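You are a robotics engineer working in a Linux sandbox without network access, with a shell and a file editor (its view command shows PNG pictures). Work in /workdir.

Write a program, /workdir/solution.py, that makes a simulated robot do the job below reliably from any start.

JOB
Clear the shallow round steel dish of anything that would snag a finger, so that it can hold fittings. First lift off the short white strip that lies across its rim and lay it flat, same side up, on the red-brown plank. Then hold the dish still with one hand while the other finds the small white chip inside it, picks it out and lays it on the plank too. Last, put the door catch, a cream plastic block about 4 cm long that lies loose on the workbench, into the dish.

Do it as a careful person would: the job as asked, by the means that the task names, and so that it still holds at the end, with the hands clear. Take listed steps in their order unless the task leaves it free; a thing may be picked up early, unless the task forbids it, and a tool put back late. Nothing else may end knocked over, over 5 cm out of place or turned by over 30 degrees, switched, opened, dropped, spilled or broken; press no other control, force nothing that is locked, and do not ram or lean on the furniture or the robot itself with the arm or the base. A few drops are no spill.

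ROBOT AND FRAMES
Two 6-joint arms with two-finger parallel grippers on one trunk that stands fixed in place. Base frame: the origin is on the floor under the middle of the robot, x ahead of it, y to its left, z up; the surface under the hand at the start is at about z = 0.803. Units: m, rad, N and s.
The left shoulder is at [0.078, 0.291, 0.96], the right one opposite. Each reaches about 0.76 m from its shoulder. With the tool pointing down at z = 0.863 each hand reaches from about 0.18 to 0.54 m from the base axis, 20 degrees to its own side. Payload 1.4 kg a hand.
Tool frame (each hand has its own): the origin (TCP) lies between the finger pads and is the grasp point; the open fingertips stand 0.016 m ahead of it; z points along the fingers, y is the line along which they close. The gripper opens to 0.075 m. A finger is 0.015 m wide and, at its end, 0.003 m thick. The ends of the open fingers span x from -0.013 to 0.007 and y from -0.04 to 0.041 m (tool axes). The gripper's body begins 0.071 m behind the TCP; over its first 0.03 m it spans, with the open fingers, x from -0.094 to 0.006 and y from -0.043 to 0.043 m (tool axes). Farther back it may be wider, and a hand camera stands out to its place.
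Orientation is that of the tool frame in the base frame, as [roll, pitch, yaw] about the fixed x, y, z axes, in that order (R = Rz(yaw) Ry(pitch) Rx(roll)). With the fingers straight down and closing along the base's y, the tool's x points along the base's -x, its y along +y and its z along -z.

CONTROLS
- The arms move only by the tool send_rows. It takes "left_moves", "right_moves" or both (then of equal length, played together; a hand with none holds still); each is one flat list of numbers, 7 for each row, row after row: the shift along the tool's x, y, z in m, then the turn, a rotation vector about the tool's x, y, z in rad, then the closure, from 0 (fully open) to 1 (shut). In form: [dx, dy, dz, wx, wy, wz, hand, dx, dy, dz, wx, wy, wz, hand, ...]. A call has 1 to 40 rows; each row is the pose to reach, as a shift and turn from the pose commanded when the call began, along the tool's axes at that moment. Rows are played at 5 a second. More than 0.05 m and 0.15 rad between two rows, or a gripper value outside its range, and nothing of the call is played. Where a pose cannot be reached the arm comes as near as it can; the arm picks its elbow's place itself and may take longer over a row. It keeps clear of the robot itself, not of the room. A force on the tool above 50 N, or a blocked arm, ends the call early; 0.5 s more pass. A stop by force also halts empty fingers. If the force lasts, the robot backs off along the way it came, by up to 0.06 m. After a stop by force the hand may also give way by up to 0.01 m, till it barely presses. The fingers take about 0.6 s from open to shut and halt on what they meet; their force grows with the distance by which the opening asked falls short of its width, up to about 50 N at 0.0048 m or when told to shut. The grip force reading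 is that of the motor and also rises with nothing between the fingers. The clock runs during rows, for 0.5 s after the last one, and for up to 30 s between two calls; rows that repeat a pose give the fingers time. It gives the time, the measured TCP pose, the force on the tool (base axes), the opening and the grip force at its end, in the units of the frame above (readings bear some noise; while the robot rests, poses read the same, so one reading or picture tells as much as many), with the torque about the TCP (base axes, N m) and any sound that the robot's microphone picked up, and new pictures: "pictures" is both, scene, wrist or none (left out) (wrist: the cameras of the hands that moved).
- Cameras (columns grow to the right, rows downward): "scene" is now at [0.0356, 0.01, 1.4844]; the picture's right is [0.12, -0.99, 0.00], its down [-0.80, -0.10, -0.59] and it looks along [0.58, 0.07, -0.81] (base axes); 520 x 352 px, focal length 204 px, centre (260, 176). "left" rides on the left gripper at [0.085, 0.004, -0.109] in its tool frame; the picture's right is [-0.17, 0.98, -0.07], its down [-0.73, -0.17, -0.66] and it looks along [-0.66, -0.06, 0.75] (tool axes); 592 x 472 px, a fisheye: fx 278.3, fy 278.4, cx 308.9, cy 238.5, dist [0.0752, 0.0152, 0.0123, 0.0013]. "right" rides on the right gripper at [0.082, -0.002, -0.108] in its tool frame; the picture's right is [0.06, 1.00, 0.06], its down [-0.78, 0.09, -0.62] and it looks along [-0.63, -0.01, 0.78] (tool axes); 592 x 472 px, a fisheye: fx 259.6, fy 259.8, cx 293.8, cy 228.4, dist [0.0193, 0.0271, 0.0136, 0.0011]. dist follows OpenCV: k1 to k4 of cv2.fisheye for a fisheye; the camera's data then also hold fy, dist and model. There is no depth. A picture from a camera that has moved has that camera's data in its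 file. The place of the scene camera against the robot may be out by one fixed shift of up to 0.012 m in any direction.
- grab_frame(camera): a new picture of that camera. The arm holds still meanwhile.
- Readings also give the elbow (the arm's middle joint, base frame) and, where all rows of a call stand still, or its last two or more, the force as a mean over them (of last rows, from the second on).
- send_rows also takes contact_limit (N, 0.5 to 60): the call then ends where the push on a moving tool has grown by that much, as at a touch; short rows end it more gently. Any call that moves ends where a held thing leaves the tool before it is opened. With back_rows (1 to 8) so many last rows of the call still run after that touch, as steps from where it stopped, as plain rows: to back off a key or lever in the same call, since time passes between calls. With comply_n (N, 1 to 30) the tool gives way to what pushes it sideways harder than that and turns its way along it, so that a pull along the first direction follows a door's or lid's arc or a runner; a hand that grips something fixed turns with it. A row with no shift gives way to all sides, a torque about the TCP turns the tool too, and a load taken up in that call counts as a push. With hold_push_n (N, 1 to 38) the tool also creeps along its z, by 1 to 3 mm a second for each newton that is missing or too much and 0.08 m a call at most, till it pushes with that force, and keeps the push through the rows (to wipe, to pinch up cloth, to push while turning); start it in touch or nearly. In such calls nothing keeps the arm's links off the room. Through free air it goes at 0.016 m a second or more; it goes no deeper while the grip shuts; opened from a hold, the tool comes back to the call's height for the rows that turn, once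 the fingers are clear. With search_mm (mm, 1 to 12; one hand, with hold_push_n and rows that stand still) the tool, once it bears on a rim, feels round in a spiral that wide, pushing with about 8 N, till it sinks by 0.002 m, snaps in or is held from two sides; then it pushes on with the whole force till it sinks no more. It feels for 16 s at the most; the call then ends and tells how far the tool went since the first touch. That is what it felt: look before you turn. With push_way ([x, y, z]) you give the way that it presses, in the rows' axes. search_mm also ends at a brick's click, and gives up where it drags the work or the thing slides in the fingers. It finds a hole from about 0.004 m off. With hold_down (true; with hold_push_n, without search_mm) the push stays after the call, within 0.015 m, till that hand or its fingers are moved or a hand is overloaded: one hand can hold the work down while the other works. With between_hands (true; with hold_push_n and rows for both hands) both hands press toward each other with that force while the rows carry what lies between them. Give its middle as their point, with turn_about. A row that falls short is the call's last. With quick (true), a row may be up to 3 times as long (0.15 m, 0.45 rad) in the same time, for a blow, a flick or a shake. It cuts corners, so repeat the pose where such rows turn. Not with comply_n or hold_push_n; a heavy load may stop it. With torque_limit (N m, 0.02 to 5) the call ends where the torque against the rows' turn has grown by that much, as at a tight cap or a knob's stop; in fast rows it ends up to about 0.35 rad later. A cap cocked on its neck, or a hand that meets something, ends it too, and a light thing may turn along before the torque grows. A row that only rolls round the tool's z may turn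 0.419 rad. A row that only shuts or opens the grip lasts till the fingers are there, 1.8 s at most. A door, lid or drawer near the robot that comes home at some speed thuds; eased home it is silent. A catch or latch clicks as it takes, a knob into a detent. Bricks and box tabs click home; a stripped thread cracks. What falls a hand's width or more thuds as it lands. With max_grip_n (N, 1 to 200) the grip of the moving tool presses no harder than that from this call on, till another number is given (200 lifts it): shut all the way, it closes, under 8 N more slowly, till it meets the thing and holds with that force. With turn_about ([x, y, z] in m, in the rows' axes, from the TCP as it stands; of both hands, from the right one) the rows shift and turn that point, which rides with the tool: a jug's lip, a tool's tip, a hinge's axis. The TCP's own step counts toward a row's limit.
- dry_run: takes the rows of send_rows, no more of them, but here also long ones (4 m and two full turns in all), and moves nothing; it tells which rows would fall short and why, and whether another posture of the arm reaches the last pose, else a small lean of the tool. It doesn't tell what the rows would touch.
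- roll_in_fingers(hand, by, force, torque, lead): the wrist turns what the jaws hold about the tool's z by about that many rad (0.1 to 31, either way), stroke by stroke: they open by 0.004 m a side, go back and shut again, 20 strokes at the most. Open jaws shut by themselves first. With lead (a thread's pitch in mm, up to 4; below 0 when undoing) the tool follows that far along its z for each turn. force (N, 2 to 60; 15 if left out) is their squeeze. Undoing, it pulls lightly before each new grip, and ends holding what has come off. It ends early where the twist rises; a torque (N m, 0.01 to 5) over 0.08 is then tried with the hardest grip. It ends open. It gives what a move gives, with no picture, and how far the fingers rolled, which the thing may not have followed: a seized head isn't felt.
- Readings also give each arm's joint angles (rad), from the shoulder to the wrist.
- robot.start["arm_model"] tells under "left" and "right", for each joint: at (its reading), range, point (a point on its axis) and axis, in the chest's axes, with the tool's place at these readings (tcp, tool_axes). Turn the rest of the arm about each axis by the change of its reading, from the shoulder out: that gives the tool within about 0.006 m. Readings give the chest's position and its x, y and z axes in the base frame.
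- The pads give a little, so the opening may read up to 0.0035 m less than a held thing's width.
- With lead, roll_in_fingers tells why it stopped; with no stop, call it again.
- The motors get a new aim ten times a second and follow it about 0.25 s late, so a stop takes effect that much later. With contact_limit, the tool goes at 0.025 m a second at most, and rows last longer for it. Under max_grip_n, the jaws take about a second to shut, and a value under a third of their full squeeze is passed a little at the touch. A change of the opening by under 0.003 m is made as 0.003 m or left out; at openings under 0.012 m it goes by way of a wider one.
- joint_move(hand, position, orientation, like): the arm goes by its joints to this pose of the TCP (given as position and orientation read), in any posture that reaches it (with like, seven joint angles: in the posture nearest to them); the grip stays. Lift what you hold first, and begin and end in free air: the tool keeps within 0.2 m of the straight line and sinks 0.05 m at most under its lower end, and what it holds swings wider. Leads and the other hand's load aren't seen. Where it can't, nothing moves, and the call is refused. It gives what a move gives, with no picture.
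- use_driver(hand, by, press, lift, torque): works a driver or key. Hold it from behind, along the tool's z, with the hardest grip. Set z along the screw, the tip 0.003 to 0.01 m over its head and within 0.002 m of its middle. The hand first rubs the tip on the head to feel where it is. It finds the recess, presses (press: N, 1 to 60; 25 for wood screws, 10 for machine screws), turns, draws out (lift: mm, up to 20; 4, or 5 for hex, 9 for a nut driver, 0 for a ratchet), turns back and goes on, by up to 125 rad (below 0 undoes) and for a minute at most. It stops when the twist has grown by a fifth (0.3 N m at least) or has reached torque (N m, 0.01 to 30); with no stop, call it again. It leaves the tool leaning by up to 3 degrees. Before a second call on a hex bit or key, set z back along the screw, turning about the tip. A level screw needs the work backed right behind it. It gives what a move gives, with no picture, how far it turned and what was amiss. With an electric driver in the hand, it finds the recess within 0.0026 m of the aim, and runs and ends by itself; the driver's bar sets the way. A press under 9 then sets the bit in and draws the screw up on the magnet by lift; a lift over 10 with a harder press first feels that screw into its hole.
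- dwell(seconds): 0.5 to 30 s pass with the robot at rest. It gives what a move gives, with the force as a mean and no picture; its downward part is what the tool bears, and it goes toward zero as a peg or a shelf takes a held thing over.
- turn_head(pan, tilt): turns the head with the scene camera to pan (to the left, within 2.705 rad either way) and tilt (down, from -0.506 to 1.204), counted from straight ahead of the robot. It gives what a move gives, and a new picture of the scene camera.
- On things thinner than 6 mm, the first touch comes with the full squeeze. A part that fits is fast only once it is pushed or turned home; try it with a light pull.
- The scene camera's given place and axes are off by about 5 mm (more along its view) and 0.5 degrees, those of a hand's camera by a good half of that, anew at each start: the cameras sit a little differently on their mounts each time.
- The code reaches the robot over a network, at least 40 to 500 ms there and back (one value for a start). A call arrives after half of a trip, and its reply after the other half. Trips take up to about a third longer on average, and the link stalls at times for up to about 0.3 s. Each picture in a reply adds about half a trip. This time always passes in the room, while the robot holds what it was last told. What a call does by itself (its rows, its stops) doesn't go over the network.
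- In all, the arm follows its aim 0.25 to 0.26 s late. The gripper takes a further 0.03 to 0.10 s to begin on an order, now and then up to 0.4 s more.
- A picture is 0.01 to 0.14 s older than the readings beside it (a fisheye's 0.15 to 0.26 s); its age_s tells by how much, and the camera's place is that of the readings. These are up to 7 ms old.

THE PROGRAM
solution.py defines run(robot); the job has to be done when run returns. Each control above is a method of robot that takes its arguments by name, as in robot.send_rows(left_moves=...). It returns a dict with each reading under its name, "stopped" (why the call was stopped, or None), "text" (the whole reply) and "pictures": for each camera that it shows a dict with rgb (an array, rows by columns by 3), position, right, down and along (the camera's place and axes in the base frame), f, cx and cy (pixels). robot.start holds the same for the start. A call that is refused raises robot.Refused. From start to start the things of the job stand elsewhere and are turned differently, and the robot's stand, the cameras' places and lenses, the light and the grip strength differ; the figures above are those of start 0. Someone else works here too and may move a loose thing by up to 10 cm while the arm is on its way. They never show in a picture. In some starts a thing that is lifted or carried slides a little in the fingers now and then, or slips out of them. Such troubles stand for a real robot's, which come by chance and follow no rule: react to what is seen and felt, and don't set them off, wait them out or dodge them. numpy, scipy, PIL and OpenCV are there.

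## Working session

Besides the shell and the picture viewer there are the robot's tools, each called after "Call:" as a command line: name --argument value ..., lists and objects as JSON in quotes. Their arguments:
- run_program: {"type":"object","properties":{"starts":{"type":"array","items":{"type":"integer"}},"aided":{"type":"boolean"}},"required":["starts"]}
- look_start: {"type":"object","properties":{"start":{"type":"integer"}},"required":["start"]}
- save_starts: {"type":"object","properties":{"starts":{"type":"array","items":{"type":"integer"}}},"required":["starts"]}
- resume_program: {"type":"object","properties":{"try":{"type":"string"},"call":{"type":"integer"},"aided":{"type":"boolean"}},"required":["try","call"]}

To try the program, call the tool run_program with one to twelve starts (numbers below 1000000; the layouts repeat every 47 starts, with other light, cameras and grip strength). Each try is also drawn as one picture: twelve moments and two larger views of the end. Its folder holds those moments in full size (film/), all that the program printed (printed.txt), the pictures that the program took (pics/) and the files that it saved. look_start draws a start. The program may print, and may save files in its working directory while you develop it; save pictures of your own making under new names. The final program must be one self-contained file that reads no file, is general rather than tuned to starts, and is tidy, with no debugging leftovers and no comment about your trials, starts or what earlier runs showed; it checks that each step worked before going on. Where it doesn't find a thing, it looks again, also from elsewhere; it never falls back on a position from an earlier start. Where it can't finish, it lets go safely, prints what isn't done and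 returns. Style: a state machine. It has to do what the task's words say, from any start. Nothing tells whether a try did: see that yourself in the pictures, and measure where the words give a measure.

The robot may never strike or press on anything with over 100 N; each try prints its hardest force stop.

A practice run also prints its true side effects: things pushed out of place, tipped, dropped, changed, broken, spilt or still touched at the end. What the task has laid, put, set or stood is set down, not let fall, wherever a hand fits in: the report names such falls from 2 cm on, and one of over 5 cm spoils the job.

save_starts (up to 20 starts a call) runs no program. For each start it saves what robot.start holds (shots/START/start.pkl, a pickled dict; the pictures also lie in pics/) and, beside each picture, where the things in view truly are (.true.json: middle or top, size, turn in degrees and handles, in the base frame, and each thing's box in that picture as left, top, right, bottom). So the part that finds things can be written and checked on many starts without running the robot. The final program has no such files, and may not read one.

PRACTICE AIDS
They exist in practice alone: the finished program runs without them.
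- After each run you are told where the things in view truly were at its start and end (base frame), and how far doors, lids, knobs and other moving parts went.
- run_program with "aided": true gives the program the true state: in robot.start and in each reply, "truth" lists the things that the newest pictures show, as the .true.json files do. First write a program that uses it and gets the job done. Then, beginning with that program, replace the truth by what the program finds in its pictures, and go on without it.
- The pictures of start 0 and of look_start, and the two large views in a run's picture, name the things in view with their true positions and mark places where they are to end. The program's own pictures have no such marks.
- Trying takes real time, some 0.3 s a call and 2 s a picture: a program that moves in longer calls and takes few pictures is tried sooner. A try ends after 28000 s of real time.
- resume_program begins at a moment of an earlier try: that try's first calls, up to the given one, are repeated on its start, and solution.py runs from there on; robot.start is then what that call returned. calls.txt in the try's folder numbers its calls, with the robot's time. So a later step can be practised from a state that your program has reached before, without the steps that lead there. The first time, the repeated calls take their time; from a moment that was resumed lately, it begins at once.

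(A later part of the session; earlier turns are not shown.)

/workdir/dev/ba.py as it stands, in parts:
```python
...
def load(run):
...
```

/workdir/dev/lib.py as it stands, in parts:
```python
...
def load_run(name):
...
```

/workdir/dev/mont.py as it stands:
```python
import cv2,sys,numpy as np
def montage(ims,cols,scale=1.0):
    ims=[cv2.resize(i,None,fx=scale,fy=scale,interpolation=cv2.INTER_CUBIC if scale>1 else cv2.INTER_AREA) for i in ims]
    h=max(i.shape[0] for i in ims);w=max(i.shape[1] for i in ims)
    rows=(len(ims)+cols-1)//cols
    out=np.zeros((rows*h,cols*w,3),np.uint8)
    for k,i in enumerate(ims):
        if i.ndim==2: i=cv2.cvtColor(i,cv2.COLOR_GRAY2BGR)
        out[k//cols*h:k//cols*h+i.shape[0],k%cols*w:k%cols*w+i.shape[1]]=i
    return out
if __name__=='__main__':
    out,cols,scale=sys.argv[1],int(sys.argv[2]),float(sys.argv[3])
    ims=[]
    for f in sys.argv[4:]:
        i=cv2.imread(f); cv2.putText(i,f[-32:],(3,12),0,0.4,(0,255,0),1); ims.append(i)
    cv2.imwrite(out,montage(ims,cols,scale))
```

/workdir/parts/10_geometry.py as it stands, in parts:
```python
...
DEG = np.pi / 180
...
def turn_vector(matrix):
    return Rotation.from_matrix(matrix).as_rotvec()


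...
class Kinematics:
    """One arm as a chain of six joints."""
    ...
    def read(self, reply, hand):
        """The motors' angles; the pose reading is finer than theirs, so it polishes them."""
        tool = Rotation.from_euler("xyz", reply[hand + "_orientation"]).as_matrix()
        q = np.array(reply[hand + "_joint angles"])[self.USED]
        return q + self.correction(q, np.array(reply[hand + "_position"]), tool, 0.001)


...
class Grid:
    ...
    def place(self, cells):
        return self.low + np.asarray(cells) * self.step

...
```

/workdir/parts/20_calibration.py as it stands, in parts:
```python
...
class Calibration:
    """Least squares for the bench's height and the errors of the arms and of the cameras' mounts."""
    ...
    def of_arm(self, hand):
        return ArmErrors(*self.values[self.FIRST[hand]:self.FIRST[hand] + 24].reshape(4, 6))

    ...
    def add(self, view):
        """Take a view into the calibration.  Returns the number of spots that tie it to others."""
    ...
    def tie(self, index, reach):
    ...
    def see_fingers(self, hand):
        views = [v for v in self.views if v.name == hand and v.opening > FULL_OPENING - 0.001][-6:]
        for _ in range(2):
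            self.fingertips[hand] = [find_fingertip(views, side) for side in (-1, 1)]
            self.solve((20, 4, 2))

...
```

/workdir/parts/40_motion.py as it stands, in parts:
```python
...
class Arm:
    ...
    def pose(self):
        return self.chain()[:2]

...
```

```bash
cd /workdir; sed -n 250,275p runs/011_start4/dev.txt | sed 's/  */ /g' | cut -c1-190; grep -c "ties 0 .*play" runs/01[01]_start*/dev.txt; grep "pic \(left\|right\)" runs/01[01]_start*/dev.txt | awk '$6<60' | sed 's/  */ /g' | cut -c1-150; sed -n 1,60p runs/011_start4/dev.txt | sed 's/  */ /g' | cut -c1-170
```

```text
== locate door catch call 151 cpu 23
 #152 move l to [506.2 19. ] h 105.0 ang [ 44.9 -0. -15. ] err [-1.3 0.8 -1.9] [ 0.2 0.3 -0. ] F [6.9, -3.5, 0.1] w 75.0 t 427
 #153 pic left ties 238 bench 798.4 play [0.05, 0.04, 0.01, 0.21, -0.08, 0.06]
 cand [153] dish 0.95 [502. -7.] 0 f0 | 0.09 [456. -55.] -0 f0
 #154 move l to [525.7 75.7] h 110.3 ang [ 44.9 0. -30. ] err [-1.1 -0. -1.7] [0.3 0.2 0. ] F [4.8, -1.5, 0.1] w 75.0 t 431
 #155 pic left ties 265 bench 798.5 play [-0.04, 0.07, 0.0, -0.01, 0.0, 0.02]
 cand [155] dish 1.00 [502. -5.] -0 f0 | 1.00 [501. -5.] 0 f0
 FOUND dish xy [501.9 -6. ] yaw -0.0 size [139.2 139.2 38.5] foot 0.0 slope 0.00 ERR [-10.1 -2. ] yaw -7.0
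 cand [155] door catch 1.00 [490. -3.] 149 f4 | 1.00 [490. -3.] -31 f4
 cand [153] door catch 1.00 [492. -4.] 149 f4 | 0.19 [477. -9.] 59 f4
 FOUND door catch xy [491.4 -3.5] yaw 149.8 size [39.4 18. 22. ] foot 4.0 slope 0.00 ERR [-9.6 -1.5] yaw -0.2
== review None call 155 cpu 24
 #156 move l to [330. 290.] h 173.3 ang [-0. 15. 0.] err [-1.4 0.5 -0.5] [0.1 0.3 0.2] F [2.1, -0.1, 0.6] w 75.0 t 436
 #157 move l to [170. 500.] h 183.5 ang [55. 10. 0.] err [ 0.1 -1.5 -0.1] [-0.1 -0.1 -0.4] F [-0.1, 0.0, -0.2] w 75.0 t 441
 #158 pic scene ties 0 bench 798.5 
 still strip True before 1.00 1.00 after 0.96 1.00 shift [-4.6 6.5]
 still plank True before 1.00 1.00 after 1.00 1.00 shift [-4.1 7.8]
 still chip True before 1.00 1.00 after 1.00 1.00 shift [-0.5 0.5]
 still plank True before 1.00 1.00 after 1.00 1.00 shift [-4.1 7.8]
 still door catch True before 1.00 1.00 after 1.00 1.00 shift [ 0.6 -0.3]
 still dish True before 0.99 1.00 after 0.98 1.00 shift [-1.3 -0.7]
runs/010_start0/dev.txt:0
runs/010_start20/dev.txt:0
runs/010_start22/dev.txt:0
runs/010_start7/dev.txt:0
runs/011_start10/dev.txt:0
runs/011_start2/dev.txt:0
runs/011_start20/dev.txt:0
runs/011_start4/dev.txt:1
runs/011_start5/dev.txt:0
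runs/011_start6/dev.txt:1
runs/011_start8/dev.txt:0
runs/011_start9/dev.txt:0
runs/010_start0/dev.txt: #10 pic left ties 50 bench 802.7 play [-0.0, 0.0, 0.0, 0.0, -0.0, 0.0]
runs/010_start20/dev.txt: #10 pic left ties 29 bench 810.4 play [-0.0, 0.0, 0.0, 0.0, 0.0, 0.0]
runs/010_start22/dev.txt: #9 pic left ties 27 bench 795.5 play [0.0, -0.0, -0.0, -0.0, 0.0, 0.0]
runs/010_start22/dev.txt: #50 pic right ties 8 bench 787.7 play [-0.13, 0.09, 0.01, 0.07, 0.05, 0.01]
runs/010_start22/dev.txt: #99 pic right ties 23 bench 788.3 play [0.05, 0.08, 0.01, 0.04, -0.07, 0.04]
runs/010_start22/dev.txt: #120 pic right ties 57 bench 788.2 play [0.02, -0.05, -0.0, -0.04, -0.04, 0.01]
runs/010_start22/dev.txt: #135 pic right ties 52 bench 788.4 play [0.01, -0.02, -0.0, -0.05, -0.0, 0.01]
runs/010_start7/dev.txt: #9 pic left ties 39 bench 802.5 play [-0.0, -0.0, -0.0, -0.0, -0.0, 0.0]
runs/010_start7/dev.txt: #46 pic right ties 31 bench 794.6 play [-0.05, 0.08, 0.01, -0.01, 0.04, -0.05]
runs/010_start7/dev.txt: #54 pic right ties 47 bench 794.5 play [0.02, 0.0, 0.0, 0.0, -0.02, 0.0]
runs/010_start7/dev.txt: #87 pic right ties 23 bench 795.0 play [-0.19, 0.04, 0.0, -0.03, 0.04, 0.07]
runs/011_start10/dev.txt: #9 pic left ties 41 bench 802.3 play [-0.0, 0.0, 0.0, 0.0, 0.0, 0.0]
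runs/011_start2/dev.txt: #9 pic left ties 42 bench 801.1 play [0.0, 0.0, 0.0, -0.0, -0.0, -0.0]
runs/011_start20/dev.txt: #10 pic left ties 29 bench 810.2 play [-0.0, 0.0, 0.0, 0.0, 0.0, 0.0]
runs/011_start4/dev.txt: #9 pic left ties 33 bench 798.5 play [-0.0, 0.0, 0.0, 0.0, 0.0, 0.0]
runs/011_start4/dev.txt: #145 pic left ties 0 bench 798.5 play [0.0, 0.0, 0.0, 0.0, 0.0, 0.0]
runs/011_start5/dev.txt: #11 pic left ties 47 bench 808.4 play [0.0, 0.0, 0.0, 0.0, -0.0, 0.0]
runs/011_start6/dev.txt: #9 pic left ties 29 bench 805.3 play [0.0, 0.0, 0.0, 0.0, 0.0, 0.0]
runs/011_start6/dev.txt: #164 pic left ties 0 bench 807.9 play [0.0, 0.0, 0.0, 0.0, 0.0, 0.0]
runs/011_start6/dev.txt: #188 pic left ties 26 bench 807.4 play [-0.13, 0.12, 0.01, 0.18, 0.14, -0.12]
runs/011_start8/dev.txt: #9 pic left ties 50 bench 802.3 play [-0.0, -0.0, -0.0, -0.0, -0.0, 0.0]
runs/011_start9/dev.txt: #9 pic left ties 43 bench 798.5 play [-0.0, 0.0, -0.0, 0.0, 0.0, 0.0]
 TRUTH strip [0.511, -0.005, 0.838] 96.0 tilt 0 [0.835, 0.841] [0.184, 0.021, 0.006]
 TRUTH plank [0.565, -0.296, 0.806] -62.0 tilt 0 [0.798, 0.814] [0.367, 0.088, 0.017]
 TRUTH dish [0.511, -0.005, 0.816] 96.0 tilt 0 [0.798, 0.835] [0.14, 0.136, 0.037]
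 TRUTH chip [0.514, -0.03, 0.803] 96.0 tilt 0 [0.802, 0.805] [0.018, 0.018, 0.003]
 TRUTH catch [0.374, 0.253, 0.809] 84.0 tilt 0 [0.798, 0.821] [0.019, 0.038, 0.023]
== calibrate None call 0 cpu 1
 #1 move l to [330. 290.] h 171.7 ang [-0. 15. 0.] err [-0. -0.1 0.5] [-0.1 0.2 0. ] F [3.1, -1.0, 1.1] w 75.0 t 4
 #2 move l to [170. 500.] h 181.9 ang [55. 10. 0.] err [ 0.1 -1. 0.4] [ 0.1 -0.2 -0.1] F [2.4, 1.5, 2.1] w 75.0 t 8
 #3 move r to [ 330. -290.] h 171.7 ang [-0. 15. 0.] err [-0.5 0.1 -0.5] [-0.2 0. 0.1] F [2.1, 0.4, 0.8] w 75.0 t 12
 #4 move r to [ 170. -500.] h 181.9 ang [-55. 10. 0.] err [-0.3 0.8 -0.7] [ 0.2 -0.2 0.2] F [0.5, -0.6, 0.7] w 75.0 t 17
 #6 pic scene ties 0 bench 800.0 
 #7 move l to [330. 290.] h 171.7 ang [-0. 15. 0.] err [-0.4 1.1 -0.6] [0. 0.3 0.4] F [-3.0, 0.4, -1.5] w 75.0 t 24
 #8 move l to [420. 280.] h 162.1 ang [-0. 8. 0.] err [-0.4 -0.4 -1.2] [-0.1 -0.1 0.1] F [-4.1, -0.2, -1.9] w 75.0 t 27
 #9 pic left ties 33 bench 798.5 play [-0.0, 0.0, 0.0, 0.0, 0.0, 0.0]
 #10 move l to [440. 220.] h 102.7 ang [ 35. 5. -12.] err [-0.1 0.3 -0.4] [0.1 0.2 0. ] F [3.8, 0.5, 0.5] w 75.0 t 31
 #11 pic left ties 98 bench 802.9 play [0.02, 0.01, 0.0, 0.02, 0.0, -0.01]
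 #12 move l to [450. 120.] h 112.8 ang [-90. -0. 0.] err [ 0.1 0.6 -0.9] [0.3 0. 0.4] F [5.4, -2.0, 1.3] w 75.0 t 39
 #13 pic left ties 124 bench 802.3 play [-0.03, -0.0, -0.0, 0.01, 0.01, 0.01]
 #14 move l to [500. 80.] h 134.4 ang [-100. 10. 30.] err [-1.8 -0.3 -1.9] [0.2 0.5 0.1] F [4.8, -3.5, 0.8] w 75.0 t 43
 #15 pic left ties 203 bench 801.5 play [0.0, -0.02, -0.0, -0.01, 0.0, -0.02]
 #16 move l to [520. 0.] h 132.4 ang [-35. 38. 0.] err [-0.7 1.7 -1.7] [ 0.1 0.3 -0.1] F [2.5, -1.3, -0.7] w 75.0 t 49
 #17 pic left ties 197 bench 800.5 play [-0.04, -0.01, -0.0, -0.01, -0.01, 0.02]
 #18 move l to [460. 50.] h 151.7 ang [-30. 15. 0.] err [ 1.4 -0.7 -2.4] [ 0. -0.3 0.1] F [-1.7, 0.4, -1.3] w 75.0 t 53
 #19 pic left ties 206 bench 804.1 play [0.02, -0.05, 0.0, 0.11, -0.03, 0.02]
 #20 move l to [330. 290.] h 171.6 ang [-0. 15. 0.] err [-0.1 -0.6 -0.2] [-0.1 0.2 -0.4] F [3.4, -0.9, 2.4] w 75.0 t 59
 #21 move l to [170. 500.] h 181.9 ang [55. 10. 0.] err [-0.2 0.2 -0.1] [ 0.1 -0.2 -0.2] F [1.5, 2.6, 1.6] w 75.0 t 64
 #22 move r to [ 330. -290.] h 171.6 ang [-0. 15. 0.] err [-0.9 -0.7 -1.6] [ 0. 0.4 -0.3] F [-3.8, -1.3, -1.3] w 75.0 t 68
 #23 move r to [ 420. -280.] h 162.1 ang [-0. 8. 0.] err [-1.2 0.2 -1.8] [ 0.1 -0.1 -0.2] F [-4.0, -0.7, -3.3] w 75.0 t 71
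 #24 pic right ties 158 bench 800.1 play [0.0, -0.0, 0.0, 0.0, 0.0, -0.0]
 #25 move r to [ 440. -220.] h 102.7 ang [-35. 5. 12.] err [0.5 0.2 0.4] [ 0.2 0.1 -0. ] F [3.3, -1.2, 0.8] w 75.0 t 76
 #26 pic right ties 237 bench 800.4 play [0.0, 0.02, 0.0, 0.01, 0.01, -0.01]
 #27 move r to [ 450. -120.] h 112.8 ang [90. -0. 0.] err [-0. 0.2 -1. ] [ 0.2 0. -0.1] F [6.8, 3.0, 0.5] w 75.0 t 84
 #28 pic right ties 198 bench 800.0 play [0.02, -0.01, -0.0, -0.01, -0.02, -0.0]
 #29 move r to [500. -80.] h 134.4 ang [100. 10. -30.] err [-0.8 0. -1.9] [-0.2 0.4 -0.1] F [5.0, 3.0, 0.4] w 75.0 t 88
 #30 pic right ties 173 bench 799.4 play [-0.02, -0.02, -0.0, -0.02, 0.01, 0.01]
 #31 move r to [520. -0.] h 132.4 ang [35. 38. 0.] err [-1.3 -0.6 -2.3] [-0.3 0.1 0.1] F [4.6, 2.4, 0.4] w 75.0 t 94
 #32 pic right ties 186 bench 799.4 play [-0.0, 0.01, 0.0, -0.02, -0.01, 0.0]
 #33 move r to [460. -50.] h 151.7 ang [30. 15. 0.] err [-0.3 -0.6 -1.3] [-0.1 0.1 -0. ] F [-5.5, -3.7, -1.4] w 75.0 t 99
 #34 pic right ties 184 bench 799.9 play [0.02, -0.06, -0.01, -0.01, -0.03, 0.03]
== survey None call 34 cpu 7
 cand [6] plank 0.99 [ 549. -296.] 117 f0 | 0.27 [ 518. -239.] 117 f0 | 0.32 [ 348. -165.] 177 f0 | 0.31 [ 483. -460.] 13 f0 | 0.27 [ 622. -433.] 118 f0
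 #35 move r to [ 505. -271.7] h 154.6 ang [ 40.4 -0. -15. ] err [-0.2 0.5 -1.2] [0.1 0.1 0.1] F [9.6, 2.7, 3.1] w 75.0 t 104
 #36 pic right ties 219 bench 798.0 play [0.0, 0.01, 0.0, -0.02, 0.02, 0.08]
 cand [36] plank 0.68 [ 553. -299.] 118 f0 | 0.28 [ 527. -250.] 118 f0
 #37 move r to [ 503.4 -308. ] h 154.4 ang [ 80.2 -0. -15. ] err [-0. 0.1 -0.9] [ 0. -0.1 -0.2] F [5.0, 0.7, 2.1] w 75.0 t 109
 #38 pic right ties 207 bench 797.8 play [0.02, 0.02, 0.0, 0.03, -0.0, 0.03]
 cand [38] plank 0.67 [ 554. -299.] 118 f0 | 0.67 [ 554. -299.] 118 f0
 FOUND plank xy [ 553.9 -298.5] yaw 118.4 size [369.9 88.3 17.7] foot 0.0 slope 0.00 ERR [-11.1 -2.5] yaw 0.4
 cand [6] dish 0.83 [500. -9.] 0 f0 | 0.14 [516. 364.] -0 f0 | 0.17 [629. 377.] 0 f0 | 0.16 [736. 156.] 0 f0 | 0.14 [619. 131.] -0 f0
 #39 move r to [434.8 11.8] h 122.4 ang [133.2 -0. -15. ] err [ 1.9 0.8 -0.7] [ 0.2 -0.4 -0.1] F [-1.0, -1.2, 0.5] w 75.0 t 115
 #40 pic right ties 197 bench 797.6 play [-0.02, -0.03, -0.0, -0.01, 0.02, -0.01]
 cand [40] dish 0.36 [502. -9.] 0 f0 | 0.14 [457. -59.] -0 f0
 cand [40] dish 0.36 [502. -9.] 0 f0 | 0.15 [628. 100.] -0 f0 | 0.10 [444. 45.] 0 f0
 cand [40] dish 0.36 [502. -9.] -0 f0 | 0.15 [456. -59.] -0 f0
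 #41 move r to [ 330. -290.] h 174.1 ang [-0. 15. 0.] err [ 0.7 0.4 -0.1] [-0. -0.1 0.3] F [2.1, 0.4, 2.8] w 75.0 t 123
 #42 move r to [ 170. -500.] h 184.3 ang [-55. 10. 0.] err [ 0. 0.3 -0.4] [ 0. -0.1 -0.1] F [1.2, -0.6, -0.2] w 75.0 t 128
 #43 pic scene ties 0 bench 797.6 
 cand [43] dish 0.84 [500. -9.] 0 f0 | 0.14 [516. 363.] -0 f0 | 0.17 [629. 377.] 0 f0 | 0.18 [739. 384.] -0 f0 | 0.17 [741. 152.] -0 f0
 cand [40] dish 0.36 [502. -9.] 0 f0 | 0.14 [457. -60.] 0 f0
 #44 move r to [ 330. -290.] h 174.1 ang [-0. 15. 0.] err [-0.7 -0.3 -1.3] [-0.1 0.3 -0.2] F [-2.3, -0.2, -1.7] w 75.0 t 133
```

```bash
cd /workdir && cat dev/t22.py; cat > dev/t31.py <<'EOF'
exec(open('/workdir/dev/lib.py').read())
np.set_printoptions(precision=3)
run=sys.argv[1];D=load_run(run);s=run.split('start')[1]
start=pickle.load(open(f'/workdir/shots/{int(s)%47}/start.pkl','rb'))
for n in map(int,sys.argv[2:]):
    c=D['calls'][n-1];r=c[2]
    print(n,c[0],{k:v for k,v in r.items() if k.startswith('left')})
    if n in D['V']: v=D['V'][n];print('   joints',v.joints,'loads',v.loads,'play',v.play/DEG)
print(D['values'][:7]*1000);print(D['values'][7:19]/DEG,D['values'][19:22]*1000,D['values'][22:25]/DEG,D['values'][25:28]*1000,D['values'][28:31]/DEG)
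EOF
timeout 100 python dev/t31.py 011_start4 16 17 18 19 137 138 143 144 145 146 152 153
```

```text
exec(open('/workdir/dev/lib.py').read())
# recalibrate a run offline with the current model; print values and errors of found things
def redo(name):
    D=load_run(name);s=int(name.split('start')[1])
    c=Calibration(pickle.load(open(f'/workdir/shots/{s}/start.pkl','rb')))
    n={'left':0,'right':0};out=[]
    for k,v in D['V'].items():
        if v.name=='scene' and c.views or (name=='009_start7' and k>130): continue
        if v.name in n and not hasattr(v,'loads'):
            full=[q for e in D['events'] if e[0]=='send' and e[2]==v.name and e[1]<v.number for q in e[5]];d=np.zeros(6)
            for a,b in zip(full,full[1:]): d=np.clip(d+(b-a)/0.008,-1,1)
            g=v.load;v.loads=np.array([g[0],d[1],g[1],g[3],g[4],np.tanh(g[4]/.05)])
        c.place(v);p0=v.tool_pose[0] if v.name in n else 0;c.add(v)
        if v.name in n:
            n[v.name]+=1
            if n[v.name]==6:c.see_fingers(v.name)
            if n[v.name]>6: out.append(v.tool_pose[0]-p0)
        for m,t in D['F']:
            if m==k:
                T=v.truth[t.name.split()[-1]];vs=c.views[-2:]
                g=search(t,vs,c.bench_z,t.xy-.025,t.xy+.025,1)[0];m,f=rate(g,vs,c.bench_z)
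                print('   ',k,v.name[0],t.name,'%.2f'%m,(f.xy-T['centre'][:2])*1000,'z %.1f'%((c.bench_z-v.truth['dish']['foot_top_z'][0])*1000))
    print(name,'innovation rms',np.sqrt(np.mean(np.square(out),0))*1000,'scene',c.values[1:4]*1000,c.values[4:7]/DEG)
    for h in HANDS:
        e=c.of_arm(h);print('  ',e.offsets/DEG,e.give/DEG,e.base[:3]*1000,e.base[3:]/DEG,e.camera[:3]*1000,e.camera[3:]/DEG)
for name in sys.argv[1:]: redo(name)
16 send_rows {'left_position': [0.5297, -0.0089, 0.9615], 'left_orientation': [3.135, 0.736, 2.492], 'left_ft_force': [2.5, -1.3, -0.7], 'left_mean force': [3.18, -1.27, 0.02], 'left_wrist_torque': [0.02, 0.01, -0.03], 'left_grip_width': 0.075, 'left_grasp_force': 0.0, 'left_joint angles': [0.572, 0.656, 0.0, 1.155, 0.593, 1.527, -0.056], 'left_elbow': [0.2119, 0.202, 1.1689], "left joints allow a turn about the tool's z of": [1.92, -2.094]}
17 grab_frame {}
   joints [ 0.573  0.657  1.153  0.596  1.526 -0.057] loads [ 1.     1.    10.584  1.112  0.019  0.359] play [-0.026  0.049  0.003 -0.083 -0.009  0.056]
18 send_rows {'left_position': [0.4736, 0.041, 0.973], 'left_orientation': [-3.136, 0.34, 2.592], 'left_ft_force': [-1.7, 0.4, -1.3], 'left_mean force': [-0.98, 0.56, -0.43], 'left_wrist_torque': [-0.03, -0.02, -0.07], 'left_grip_width': 0.075, 'left_grasp_force': 0.1, 'left_joint angles': [0.559, 0.784, 0.0, 0.759, 1.26, 1.569, 0.009], 'left_elbow': [0.235, 0.1911, 1.147], "left joints allow a turn about the tool's z of": [2.094, -2.094]}
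19 grab_frame {}
   joints [0.557 0.783 0.758 1.26  1.568 0.008] loads [-1.     1.    10.65   0.627  0.002  0.046] play [ 0.075 -0.068  0.002  0.131 -0.026  0.085]
137 send_rows {'left_position': [0.3738, 0.2484, 0.8783], 'left_orientation': [-3.135, 0.332, 2.997], 'left_ft_force': [4.0, -0.5, 0.4], 'left_mean force': [4.64, -0.32, 0.12], 'left_wrist_torque': [0.04, 0.03, 0.04], 'left_grip_width': 0.0347, 'left_grasp_force': 0.1, 'left_joint angles': [0.161, 0.119, 0.0, 2.11, 0.581, 1.569, 0.016], 'left_elbow': [0.11, 0.292, 1.222], "left joints allow a turn about the tool's z of": [2.094, -2.094]}
138 grab_frame {}
   joints [0.16  0.117 2.112 0.581 1.569 0.015] loads [ 1.    -1.     5.887  0.616  0.002  0.036] play [0.056 0.061 0.011 0.063 0.004 0.057]
143 send_rows {'left_position': [0.3735, 0.252, 0.8736], 'left_orientation': [-3.131, 0.326, 3.013], 'left_ft_force': [-0.3, -0.2, -2.4], 'left_mean force': [-0.46, -0.59, -2.51], 'left_wrist_torque': [0.02, -0.04, 0.06], 'left_grip_width': 0.0182, 'left_grasp_force': 23.0, 'left_joint angles': [0.148, 0.126, 0.0, 2.122, 0.567, 1.567, 0.017], 'left_elbow': [0.1129, 0.292, 1.222], "left joints allow a turn about the tool's z of": [2.094, -2.094]}
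144 send_rows {'left_position': [0.5052, -0.0123, 0.8748], 'left_orientation': [-3.131, 0.333, 2.595], 'left_ft_force': [-4.1, 3.8, -0.4], 'left_mean force': [-3.88, 3.05, -0.37], 'left_wrist_torque': [-0.02, -0.07, -0.05], 'left_grip_width': 0.0182, 'left_grasp_force': 23.4, 'left_joint angles': [0.609, 1.121, 0.0, 0.525, 1.162, 1.581, 0.059], 'left_elbow': [0.2709, 0.152, 1.075], "left joints allow a turn about the tool's z of": [2.094, -1.92]}
145 grab_frame {}
   joints [0.61  1.122 0.523 1.163 1.581 0.06 ] loads [ 1.     1.    12.247  0.618 -0.003 -0.07 ] play [0. 0. 0. 0. 0. 0.]
146 send_rows {'left_position': [0.5032, -0.0149, 0.8382], 'left_orientation': [-3.126, 0.336, 2.592], 'left_ft_force': [6.4, -5.5, 0.1], 'left_mean force': [6.22, -4.28, 0.04], 'left_wrist_torque': [0.03, 0.04, 0.01], 'left_grip_width': 0.0182, 'left_grasp_force': 23.5, 'left_joint angles': [0.614, 1.089, 0.0, 0.733, 0.984, 1.576, 0.061], 'left_elbow': [0.2669, 0.1539, 1.0819], "left joints allow a turn about the tool's z of": [2.094, -1.92]}
152 send_rows {'left_position': [0.5129, 0.0132, 0.9246], 'left_orientation': [-2.81, 0.014, -2.384], 'left_ft_force': [6.9, -3.5, 0.1], 'left_mean force': [8.73, -4.75, 1.37], 'left_wrist_torque': [0.06, 0.04, -0.04], 'left_grip_width': 0.075, 'left_grasp_force': 0.0, 'left_joint angles': [0.456, 0.874, 0.0, 0.845, 1.107, 1.468, 1.227], 'left_elbow': [0.2599, 0.2019, 1.1291], "left joints allow a turn about the tool's z of": [0.698, -0.698]}
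153 grab_frame {}
   joints [0.456 0.875 0.843 1.107 1.469 1.227] loads [-1.    -1.    11.26   0.611  0.081  0.924] play [ 0.057  0.02   0.011  0.211 -0.086  0.058]
[798.452  -4.258  -2.219  -2.664  -3.936   9.546   3.004]
[ 0.005  0.413 -0.303  4.153  0.451  1.498 -0.155 -0.028  0.024  0.389  0.742  0.11 ] [ 6.309 -0.48  -1.792] [ 0.221 -0.643  0.   ] [ 5.875  3.067 -1.595] [-0.022 -0.047 -0.413]
```

```bash
cd /workdir && cat > dev/t32.py <<'EOF'
exec(open('/workdir/dev/lib.py').read())
# recalibrate offline; the given view gets a loose play and a wide reach
name=sys.argv[1];loose=[int(a) for a in sys.argv[2:]]
D=load_run(name);s=int(name.split('start')[1])
c=Calibration(pickle.load(open(f'/workdir/shots/{s}/start.pkl','rb')));n={'left':0,'right':0}
for k,v in D['V'].items():
    if v.name=='scene' and c.views: continue
    c.place(v);p0=v.tool_pose if v.name in n else None
    if k in loose:
        c.views.append(v);c.values,c.mean=np.r_[c.values,np.zeros(6)],np.r_[c.mean,np.zeros(6)];c.spread=np.r_[c.spread,np.ones(6)*2*DEG]
        c.tie(len(c.views)-1,22);t=c.tie(len(c.views)-1,6)
    else: t=c.add(v)
    if v.name in n:
        n[v.name]+=1
        if n[v.name]==6:c.see_fingers(v.name)
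        if v.name=='left': e=c.of_arm('left');print(k,t,'dp',(v.tool_pose[0]-p0[0])*1000,'dR',turn_vector(v.tool_pose[1]@p0[1].T)/DEG,'play',v.play/DEG,'z %.1f'%(c.bench_z*1000),e.offsets/DEG,e.base[:3]*1000,e.camera[:3]*1000)
EOF
timeout 200 python dev/t32.py 011_start4 145;timeout 200 python dev/t32.py 011_start4 19 145
```

```text
9 33 dp [-13.16   2.41  -0.57] dR [0.72 3.8  1.68] play [-0.  0.  0.  0.  0.  0.] z 798.5 [-0.11  0.19  0.06  3.53  0.69  1.49] [1.74 0.03 0.1 ] [-0.7   0.13 -0.86]
11 98 dp [-2.32 -2.83 -0.41] dR [-0.27  0.25  0.02] play [ 0.02  0.01  0.    0.02  0.   -0.01] z 802.9 [0.12 0.22 0.09 3.6  0.42 1.84] [ 0.33 -0.15  0.08] [ 1.37  2.73 -0.66]
13 124 dp [1.37 1.98 0.81] dR [0.28 0.03 0.07] play [-0.03 -0.   -0.    0.01  0.01  0.01] z 802.3 [0.01 0.16 0.25 3.77 0.52 1.75] [ 2.23 -0.09  0.01] [ 4.58  3.39 -2.2 ]
15 203 dp [1.24 0.14 0.02] dR [-0.05 -0.14  0.02] play [ 0.   -0.02 -0.   -0.01  0.   -0.02] z 801.5 [-0.04  0.16  0.25  3.63  0.59  1.69] [ 2.46 -0.1   0.03] [ 4.89  3.38 -2.75]
17 197 dp [ 0.88 -0.01 -0.24] dR [-0.19  0.03  0.03] play [-0.04 -0.01 -0.   -0.01 -0.01  0.02] z 800.5 [-0.05  0.03  0.2   3.56  0.56  1.67] [ 2.46 -0.08  0.02] [ 5.17  3.45 -2.97]
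19 206 dp [-1.65 -1.01  1.83] dR [ 0.07  0.01 -0.29] play [ 0.02 -0.07 -0.    0.11 -0.02  0.02] z 800.1 [ 0.12  0.07 -0.06  3.84  0.52  1.58] [2.61 0.01 0.02] [ 5.98  3.14 -1.88]
77 219 dp [0.7  0.87 0.09] dR [ 0.04 -0.09  0.06] play [-0.07  0.01 -0.   -0.04  0.03 -0.07] z 797.5 [ 0.07  0.44 -0.29  3.83  0.52  1.52] [ 5.76 -0.26 -1.  ] [ 6.17  3.13 -1.96]
79 259 dp [0.54 0.91 0.54] dR [ 0.02 -0.04  0.06] play [-0.06 -0.03 -0.   -0.01  0.04 -0.06] z 797.6 [ 0.03  0.4  -0.27  3.88  0.53  1.53] [ 5.93 -0.39 -1.06] [ 6.13  3.13 -1.85]
81 217 dp [ 0.18 -0.15  2.03] dR [-0.02 -0.17 -0.01] play [-0.01 -0.05 -0.01 -0.07  0.01 -0.02] z 798.7 [ 0.07  0.27 -0.33  4.14  0.45  1.59] [ 6.38 -0.26 -1.68] [ 5.96  3.08 -1.7 ]
126 278 dp [-0.1   0.23  0.89] dR [ 0.02 -0.08 -0.06] play [-0.01 -0.06 -0.01  0.01  0.02 -0.07] z 798.4 [ 0.06  0.31 -0.31  4.15  0.43  1.58] [ 6.52 -0.18 -1.74] [ 5.96  3.09 -1.65]
128 217 dp [0.31 0.44 0.39] dR [ 0.04 -0.07  0.02] play [-0.03 -0.03 -0.   -0.02  0.04 -0.04] z 798.4 [ 0.05  0.3  -0.28  4.16  0.45  1.58] [ 6.57 -0.21 -1.74] [ 5.94  3.11 -1.58]
134 236 dp [-0.45  0.28 -0.44] dR [-0.    0.13 -0.01] play [-0.02 -0.    0.01  0.11  0.01 -0.03] z 798.2 [ 0.02  0.38 -0.3   4.12  0.47  1.53] [ 6.38 -0.39 -1.63] [ 5.95  3.11 -1.68]
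136 267 dp [-0.09 -0.28  0.03] dR [-0.05 -0.03 -0.01] play [ 0.02 -0.    0.   -0.02 -0.04  0.  ] z 798.2 [ 0.02  0.35 -0.23  4.08  0.46  1.54] [ 6.43 -0.41 -1.64] [ 5.93  3.11 -1.59]
138 205 dp [-0.73 -0.24 -0.62] dR [0.02 0.16 0.02] play [0.05 0.06 0.01 0.05 0.01 0.06] z 798.5 [-0.    0.36 -0.16  4.08  0.44  1.54] [ 6.48 -0.53 -1.8 ] [ 5.85  3.11 -1.64]
145 241 dp [-9.49 -0.87 -0.3 ] dR [ 0.1   0.32 -0.07] play [ 0.64 -3.77  7.31 -3.2   0.04  0.57] z 798.4 [ 0.    0.43 -0.2   4.07  0.44  1.55] [ 6.43 -0.49 -1.73] [ 5.9   3.11 -1.63]
153 244 dp [-1.24 -0.33 -0.67] dR [ 0.02  0.31 -0.07] play [ 0.05  0.04  0.01  0.2  -0.09  0.05] z 798.3 [ 0.    0.47 -0.31  4.12  0.43  1.5 ] [ 6.26 -0.45 -1.71] [ 5.92  3.06 -1.6 ]
155 259 dp [ 0.12  0.34 -0.66] dR [0.02 0.09 0.07] play [-0.03  0.07  0.   -0.    0.01  0.02] z 798.3 [ 0.    0.47 -0.33  4.14  0.45  1.5 ] [ 6.25 -0.45 -1.72] [ 5.92  3.06 -1.6 ]
9 33 dp [-13.16   2.41  -0.57] dR [0.72 3.8  1.68] play [-0.  0.  0.  0.  0.  0.] z 798.5 [-0.11  0.19  0.06  3.53  0.69  1.49] [1.74 0.03 0.1 ] [-0.7   0.13 -0.86]
11 98 dp [-2.32 -2.83 -0.41] dR [-0.27  0.25  0.02] play [ 0.02  0.01  0.    0.02  0.   -0.01] z 802.9 [0.12 0.22 0.09 3.6  0.42 1.84] [ 0.33 -0.15  0.08] [ 1.37  2.73 -0.66]
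13 124 dp [1.37 1.98 0.81] dR [0.28 0.03 0.07] play [-0.03 -0.   -0.    0.01  0.01  0.01] z 802.3 [0.01 0.16 0.25 3.77 0.52 1.75] [ 2.23 -0.09  0.01] [ 4.58  3.39 -2.2 ]
15 203 dp [1.24 0.14 0.02] dR [-0.05 -0.14  0.02] play [ 0.   -0.02 -0.   -0.01  0.   -0.02] z 801.5 [-0.04  0.16  0.25  3.63  0.59  1.69] [ 2.46 -0.1   0.03] [ 4.89  3.38 -2.75]
17 197 dp [ 0.88 -0.01 -0.24] dR [-0.19  0.03  0.03] play [-0.04 -0.01 -0.   -0.01 -0.01  0.02] z 800.5 [-0.05  0.03  0.2   3.56  0.56  1.67] [ 2.46 -0.08  0.02] [ 5.17  3.45 -2.97]
19 206 dp [-1.2  -0.67 -0.63] dR [ 0.02 -0.04 -0.24] play [ 0.1  -0.65  0.92 -0.28  0.03  0.09] z 796.6 [0.02 0.17 0.27 3.3  0.52 1.52] [ 2.7  -0.02  0.09] [ 5.98  3.2  -1.66]
77 213 dp [0.5  0.64 0.05] dR [ 0.01 -0.06  0.03] play [-0.05 -0.01 -0.   -0.02  0.02 -0.05] z 795.3 [-0.02  0.37  0.2   3.19  0.51  1.49] [ 5.82 -0.43 -0.05] [ 6.14  3.17 -1.95]
79 257 dp [0.1  0.69 0.97] dR [ 0.03 -0.06  0.03] play [-0.04 -0.06 -0.    0.01  0.03 -0.03] z 795.4 [-0.03  0.36  0.28  3.25  0.54  1.49] [ 6.1  -0.47 -0.14] [ 6.1   3.18 -1.73]
81 195 dp [-0.03 -0.42  2.4 ] dR [-0.03 -0.17 -0.04] play [ 0.02 -0.05 -0.01 -0.08  0.02 -0.01] z 796.7 [0.02 0.17 0.23 3.58 0.46 1.55] [ 6.64 -0.35 -0.93] [ 5.9   3.11 -1.56]
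126 272 dp [-0.32  0.09  1.31] dR [ 0.   -0.08 -0.06] play [ 0.   -0.08 -0.01  0.04  0.01 -0.05] z 796.8 [0.03 0.21 0.2  3.67 0.44 1.53] [ 6.81 -0.29 -1.03] [ 5.94  3.11 -1.55]
128 229 dp [0.05 0.24 0.49] dR [ 0.05 -0.08  0.01] play [-0.01 -0.04 -0.    0.    0.04 -0.02] z 796.8 [0.03 0.23 0.23 3.68 0.47 1.53] [ 6.87 -0.28 -1.06] [ 5.92  3.13 -1.47]
134 238 dp [-0.25  0.23 -0.31] dR [ 0.02  0.07 -0.03] play [-0.01 -0.    0.    0.07  0.02 -0.03] z 796.6 [0.01 0.28 0.22 3.64 0.48 1.5 ] [ 6.72 -0.38 -0.97] [ 5.9   3.13 -1.54]
136 264 dp [ 0.2  -0.24  0.  ] dR [-0.04 -0.06 -0.  ] play [ 0.02  0.   -0.   -0.05 -0.03  0.01] z 796.7 [0.01 0.27 0.23 3.63 0.48 1.51] [ 6.76 -0.39 -1.02] [ 5.89  3.13 -1.52]
138 215 dp [-0.56 -0.28 -0.56] dR [0.03 0.13 0.03] play [0.05 0.07 0.01 0.01 0.02 0.07] z 797.2 [0.   0.26 0.27 3.7  0.44 1.52] [ 6.89 -0.5  -1.35] [ 5.78  3.12 -1.57]
145 238 dp [-10.21  -0.73  -0.34] dR [ 0.11  0.33 -0.06] play [ 0.67 -4.04  7.84 -3.45  0.05  0.61] z 797.2 [0.01 0.35 0.21 3.71 0.44 1.52] [ 6.82 -0.45 -1.3 ] [ 5.84  3.12 -1.56]
153 239 dp [-1.57 -0.63 -0.46] dR [ 0.01  0.33 -0.08] play [ 0.07  0.03  0.01  0.23 -0.1   0.08] z 797.2 [0.02 0.43 0.02 3.82 0.43 1.48] [ 6.59 -0.39 -1.37] [ 5.9   3.08 -1.52]
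155 254 dp [ 0.13  0.2  -0.61] dR [0.02 0.08 0.05] play [-0.02  0.07  0.   -0.01  0.01  0.02] z 797.3 [ 0.02  0.43 -0.02  3.86  0.45  1.48] [ 6.59 -0.39 -1.4 ] [ 5.91  3.09 -1.5 ]
```

```bash
cd /workdir && cat > dev/t33.py <<'EOF'
exec(open('/workdir/dev/lib.py').read())
run=sys.argv[1];D=pickle.load(open(f'/workdir/runs/{run}/dev.pkl','rb'));s=run.split('start')[1]
start=pickle.load(open(f'/workdir/shots/{int(s)%47}/start.pkl','rb'));K=Kinematics(start,'left')
for n in range(int(sys.argv[2]),int(sys.argv[3])):
    r=D['calls'][n-1][2]
    T=r.get('truth') or [];T=T['things'] if isinstance(T,dict) else T
    tt={t['name']:t['centre'] for t in T if t['name'] in('steel parts dish','door catch','hardwood plank')}
    if 'left_position' not in r: print(n,D['calls'][n-1][0],[k for k in r],tt);continue
    q=np.array(r['left_joint angles'])[K.USED]
    print(n,r['time_s'],r['chest position'],r['chest axes'][0],r['right_position'],r['left_position'],(K.pose(q)[0]-r['left_position'])*1000,r['left_mean force'] if 'left_mean force' in r else '',tt)
EOF
timeout 100 python dev/t33.py 011_start4 136 158; sed -n 140,150p runs/011_start4/calls.txt | cut -c1-200; ls runs/011_start4/pics | tail -12; cat runs/011_start4/pics/*_left.json | tail -c 1500
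```

```text
136 grab_frame ['stopped', 'text', 'taken', 'truth'] {'hardwood plank': [0.565, -0.296, 0.806], 'steel parts dish': [0.512, -0.004, 0.816], 'door catch': [0.374, 0.253, 0.809]}
137 383.9 [-0.0001, 0.0, 0.96] [1.0, 0.0, 0.0] [0.1824, -0.5026, 0.9989] [0.3738, 0.2484, 0.8783] [ 0.32 -0.56 -0.09] [4.64, -0.32, 0.12] {'hardwood plank': [0.565, -0.296, 0.806], 'steel parts dish': [0.512, -0.004, 0.816], 'door catch': [0.374, 0.253, 0.809]}
138 grab_frame ['stopped', 'text', 'taken', 'truth'] {'hardwood plank': [0.565, -0.296, 0.806], 'steel parts dish': [0.512, -0.004, 0.816], 'door catch': [0.374, 0.253, 0.809]}
139 387.8 [-0.0001, 0.0, 0.96] [1.0, 0.0, 0.0] [0.1824, -0.5026, 0.9989] [0.3736, 0.2477, 0.8508] [-0.05  0.21 -0.03] [-0.32, 0.88, 2.13] {'hardwood plank': [0.565, -0.296, 0.806], 'steel parts dish': [0.512, -0.004, 0.816], 'door catch': [0.374, 0.253, 0.809]}
140 391.6 [-0.0001, 0.0, 0.96] [1.0, 0.0, 0.0] [0.1824, -0.5026, 0.9989] [0.3743, 0.2484, 0.8266] [-0.3  -0.06 -0.26] [-0.33, -0.51, 2.48] {'hardwood plank': [0.565, -0.296, 0.806], 'steel parts dish': [0.512, -0.004, 0.816], 'door catch': [0.374, 0.253, 0.809]}
141 393.5 [-0.0001, 0.0, 0.96] [1.0, 0.0, 0.0] [0.1824, -0.5026, 0.9989] [0.3741, 0.2503, 0.8234] [-0.15 -0.31  0.03] [-0.57, -0.72, 1.78] {'hardwood plank': [0.565, -0.296, 0.806], 'steel parts dish': [0.512, -0.004, 0.816], 'door catch': [0.374, 0.253, 0.809]}
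142 396.6 [-0.0001, 0.0, 0.96] [1.0, 0.0, 0.0] [0.1824, -0.5026, 0.9989] [0.3743, 0.2508, 0.823] [-0.04 -0.52 -0.07] [-0.37, -0.53, 1.46] {'hardwood plank': [0.565, -0.296, 0.806], 'steel parts dish': [0.512, -0.004, 0.816], 'door catch': [0.374, 0.253, 0.809]}
143 400.1 [-0.0001, 0.0, 0.96] [1.0, 0.0, 0.0] [0.1824, -0.5026, 0.9989] [0.3735, 0.252, 0.8736] [-0.13 -0.24 -0.15] [-0.46, -0.59, -2.51] {'hardwood plank': [0.565, -0.296, 0.806], 'steel parts dish': [0.512, -0.004, 0.816], 'door catch': [0.373, 0.254, 0.859]}
144 405.9 [-0.0001, 0.0, 0.96] [1.0, 0.0, 0.0] [0.1824, -0.5026, 0.9989] [0.5052, -0.0123, 0.8748] [ 0.14  0.41 -0.1 ] [-3.88, 3.05, -0.37] {'hardwood plank': [0.565, -0.296, 0.806], 'steel parts dish': [0.512, -0.004, 0.816], 'door catch': [0.499, 0.0, 0.858]}
145 grab_frame ['stopped', 'text', 'taken', 'truth'] {'hardwood plank': [0.565, -0.296, 0.806], 'steel parts dish': [0.512, -0.004, 0.816], 'door catch': [0.499, 0.0, 0.858]}
146 410.1 [-0.0001, 0.0, 0.96] [1.0, 0.0, 0.0] [0.1824, -0.5026, 0.9989] [0.5032, -0.0149, 0.8382] [ 0.13 -0.02 -0.06] [6.22, -4.28, 0.04] {'hardwood plank': [0.565, -0.296, 0.806], 'steel parts dish': [0.512, -0.004, 0.816], 'door catch': [0.501, -0.003, 0.821]}
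147 412.3 [-0.0001, 0.0, 0.96] [1.0, 0.0, 0.0] [0.1824, -0.5026, 0.9989] [0.5059, -0.0129, 0.8346] [-0.42 -0.55 -0.6 ] [-0.43, -0.4, 1.37] {'hardwood plank': [0.565, -0.296, 0.806], 'steel parts dish': [0.512, -0.004, 0.816], 'door catch': [0.503, -0.003, 0.818]}
148 414.3 [-0.0001, 0.0, 0.96] [1.0, 0.0, 0.0] [0.1824, -0.5026, 0.9989] [0.5044, -0.012, 0.8295] [-0.36 -0.44  0.2 ] [-2.99, 2.02, 0.9] {'hardwood plank': [0.565, -0.296, 0.806], 'steel parts dish': [0.512, -0.004, 0.816], 'door catch': [0.501, -0.001, 0.813]}
149 416.2 [-0.0002, 0.0, 0.96] [1.0, 0.0, 0.0001] [0.1824, -0.5026, 0.9989] [0.5043, -0.0123, 0.8292] [-0.19 -0.19  0.01] [2.44, -2.32, 4.36] {'hardwood plank': [0.565, -0.296, 0.806], 'steel parts dish': [0.512, -0.004, 0.816], 'door catch': [0.501, -0.002, 0.813]}
150 418.1 [-0.0001, 0.0, 0.96] [1.0, 0.0, 0.0] [0.1824, -0.5026, 0.9989] [0.5054, -0.013, 0.8291] [-0.21 -0.04  0.3 ] [-1.15, 0.5, 2.35] {'hardwood plank': [0.565, -0.296, 0.806], 'steel parts dish': [0.512, -0.004, 0.816], 'door catch': [0.501, -0.002, 0.813]}
151 421.6 [-0.0001, 0.0, 0.96] [1.0, 0.0, 0.0] [0.1824, -0.5026, 0.9989] [0.5062, -0.01, 0.883] [-0.19 -0.24 -0.18] [5.96, -4.17, 0.42] {'hardwood plank': [0.565, -0.296, 0.806], 'steel parts dish': [0.512, -0.004, 0.816], 'door catch': [0.501, -0.002, 0.813]}
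152 426.7 [-0.0001, 0.0, 0.96] [1.0, 0.0, 0.0] [0.1824, -0.5026, 0.9989] [0.5129, 0.0132, 0.9246] [-0.49 -0.06 -0.2 ] [8.73, -4.75, 1.37] {'hardwood plank': [0.565, -0.296, 0.806], 'steel parts dish': [0.512, -0.004, 0.816], 'door catch': [0.501, -0.002, 0.813]}
153 grab_frame ['stopped', 'text', 'taken', 'truth'] {'hardwood plank': [0.565, -0.296, 0.806], 'steel parts dish': [0.512, -0.004, 0.816], 'door catch': [0.501, -0.002, 0.813]}
154 430.7 [-0.0001, 0.0, 0.96] [1.0, 0.0, 0.0] [0.1824, -0.5026, 0.9989] [0.532, 0.0721, 0.9308] [-0.16  0.04 -0.34] [5.06, -2.07, 0.13] {'hardwood plank': [0.565, -0.296, 0.806], 'steel parts dish': [0.512, -0.004, 0.816], 'door catch': [0.501, -0.002, 0.813]}
155 grab_frame ['stopped', 'text', 'taken', 'truth'] {'hardwood plank': [0.565, -0.296, 0.806], 'steel parts dish': [0.512, -0.004, 0.816], 'door catch': [0.501, -0.002, 0.813]}
156 436.5 [-0.0001, 0.0, 0.96] [1.0, 0.0, 0.0] [0.1824, -0.5026, 0.9989] [0.3402, 0.2913, 0.9913] [-0.13 -0.18 -0.09] [3.07, -0.65, 1.27] {'hardwood plank': [0.565, -0.296, 0.806], 'steel parts dish': [0.512, -0.004, 0.816], 'door catch': [0.501, -0.002, 0.813]}
157 441.0 [-0.0001, 0.0, 0.96] [1.0, 0.0, 0.0] [0.1824, -0.5026, 0.9989] [0.1725, 0.5146, 1.0008] [-0.21 -0.18 -0.04] [0.73, -0.16, 0.08] {'hardwood plank': [0.565, -0.296, 0.806], 'steel parts dish': [0.512, -0.004, 0.816], 'door catch': [0.501, -0.002, 0.813]}
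140 391.6 s send_rows
141 393.5 s send_rows
142 396.6 s send_rows
143 400.1 s send_rows
144 405.9 s send_rows
145 406.3 s grab_frame
146 410.1 s send_rows
147 412.3 s send_rows
148 414.3 s send_rows
149 416.2 s send_rows
150 418.1 s send_rows
169_left.json
169_left.png
171_left.json
171_left.png
179_left.json
179_left.png
188_left.json
188_left.png
190_left.json
190_left.png
194_scene.json
194_scene.png
794, -0.6536], "f": 284.2, "cx": 308.7, "cy": 248.7, "fy": 284.3, "dist": [0.0073, 0.0124, 0.011, 0.0011], "model": "fisheye", "age_s": 0.225}{"position": [0.3088, 0.2175, 1.01], "right": [-0.4331, 0.895, -0.1073], "down": [0.6186, 0.3817, 0.6869], "along": [0.6557, 0.231, -0.7189], "f": 284.2, "cx": 308.7, "cy": 248.7, "fy": 284.3, "dist": [0.0073, 0.0124, 0.011, 0.0011], "model": "fisheye", "age_s": 0.225}{"position": [0.257, 0.2697, 0.956], "right": [0.2189, 0.9745, -0.0479], "down": [0.5019, -0.0703, 0.8621], "along": [0.8368, -0.2128, -0.5045], "f": 284.2, "cx": 308.7, "cy": 248.7, "fy": 284.3, "dist": [0.0073, 0.0124, 0.011, 0.0011], "model": "fisheye", "age_s": 0.221}{"position": [0.4064, 0.0539, 0.952], "right": [0.5837, 0.8105, -0.0506], "down": [0.4332, -0.2579, 0.8636], "along": [0.6868, -0.526, -0.5016], "f": 284.2, "cx": 308.7, "cy": 248.7, "fy": 284.3, "dist": [0.0073, 0.0124, 0.011, 0.0011], "model": "fisheye", "age_s": 0.216}{"position": [0.4208, -0.0184, 1.0281], "right": [-0.5883, 0.7116, -0.384], "down": [0.4011, 0.6692, 0.6256], "along": [0.7021, 0.214, -0.6791], "f": 284.2, "cx": 308.7, "cy": 248.7, "fy": 284.3, "dist": [0.0073, 0.0124, 0.011, 0.0011], "model": "fisheye", "age_s": 0.219}{"position": [0.4214, 0.0576, 1.0183], "right": [-0.4905, 0.6266, -0.6056], "down": [0.2873, 0.7724, 0.5664], "along": [0.8227, 0.1038, -0.5589], "f": 284.2, "cx": 308.7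, "cy": 248.7, "fy": 284.3, "dist": [0.0073, 0.0124, 0.011, 0.0011], "model": "fisheye", "age_s": 0.216}
```

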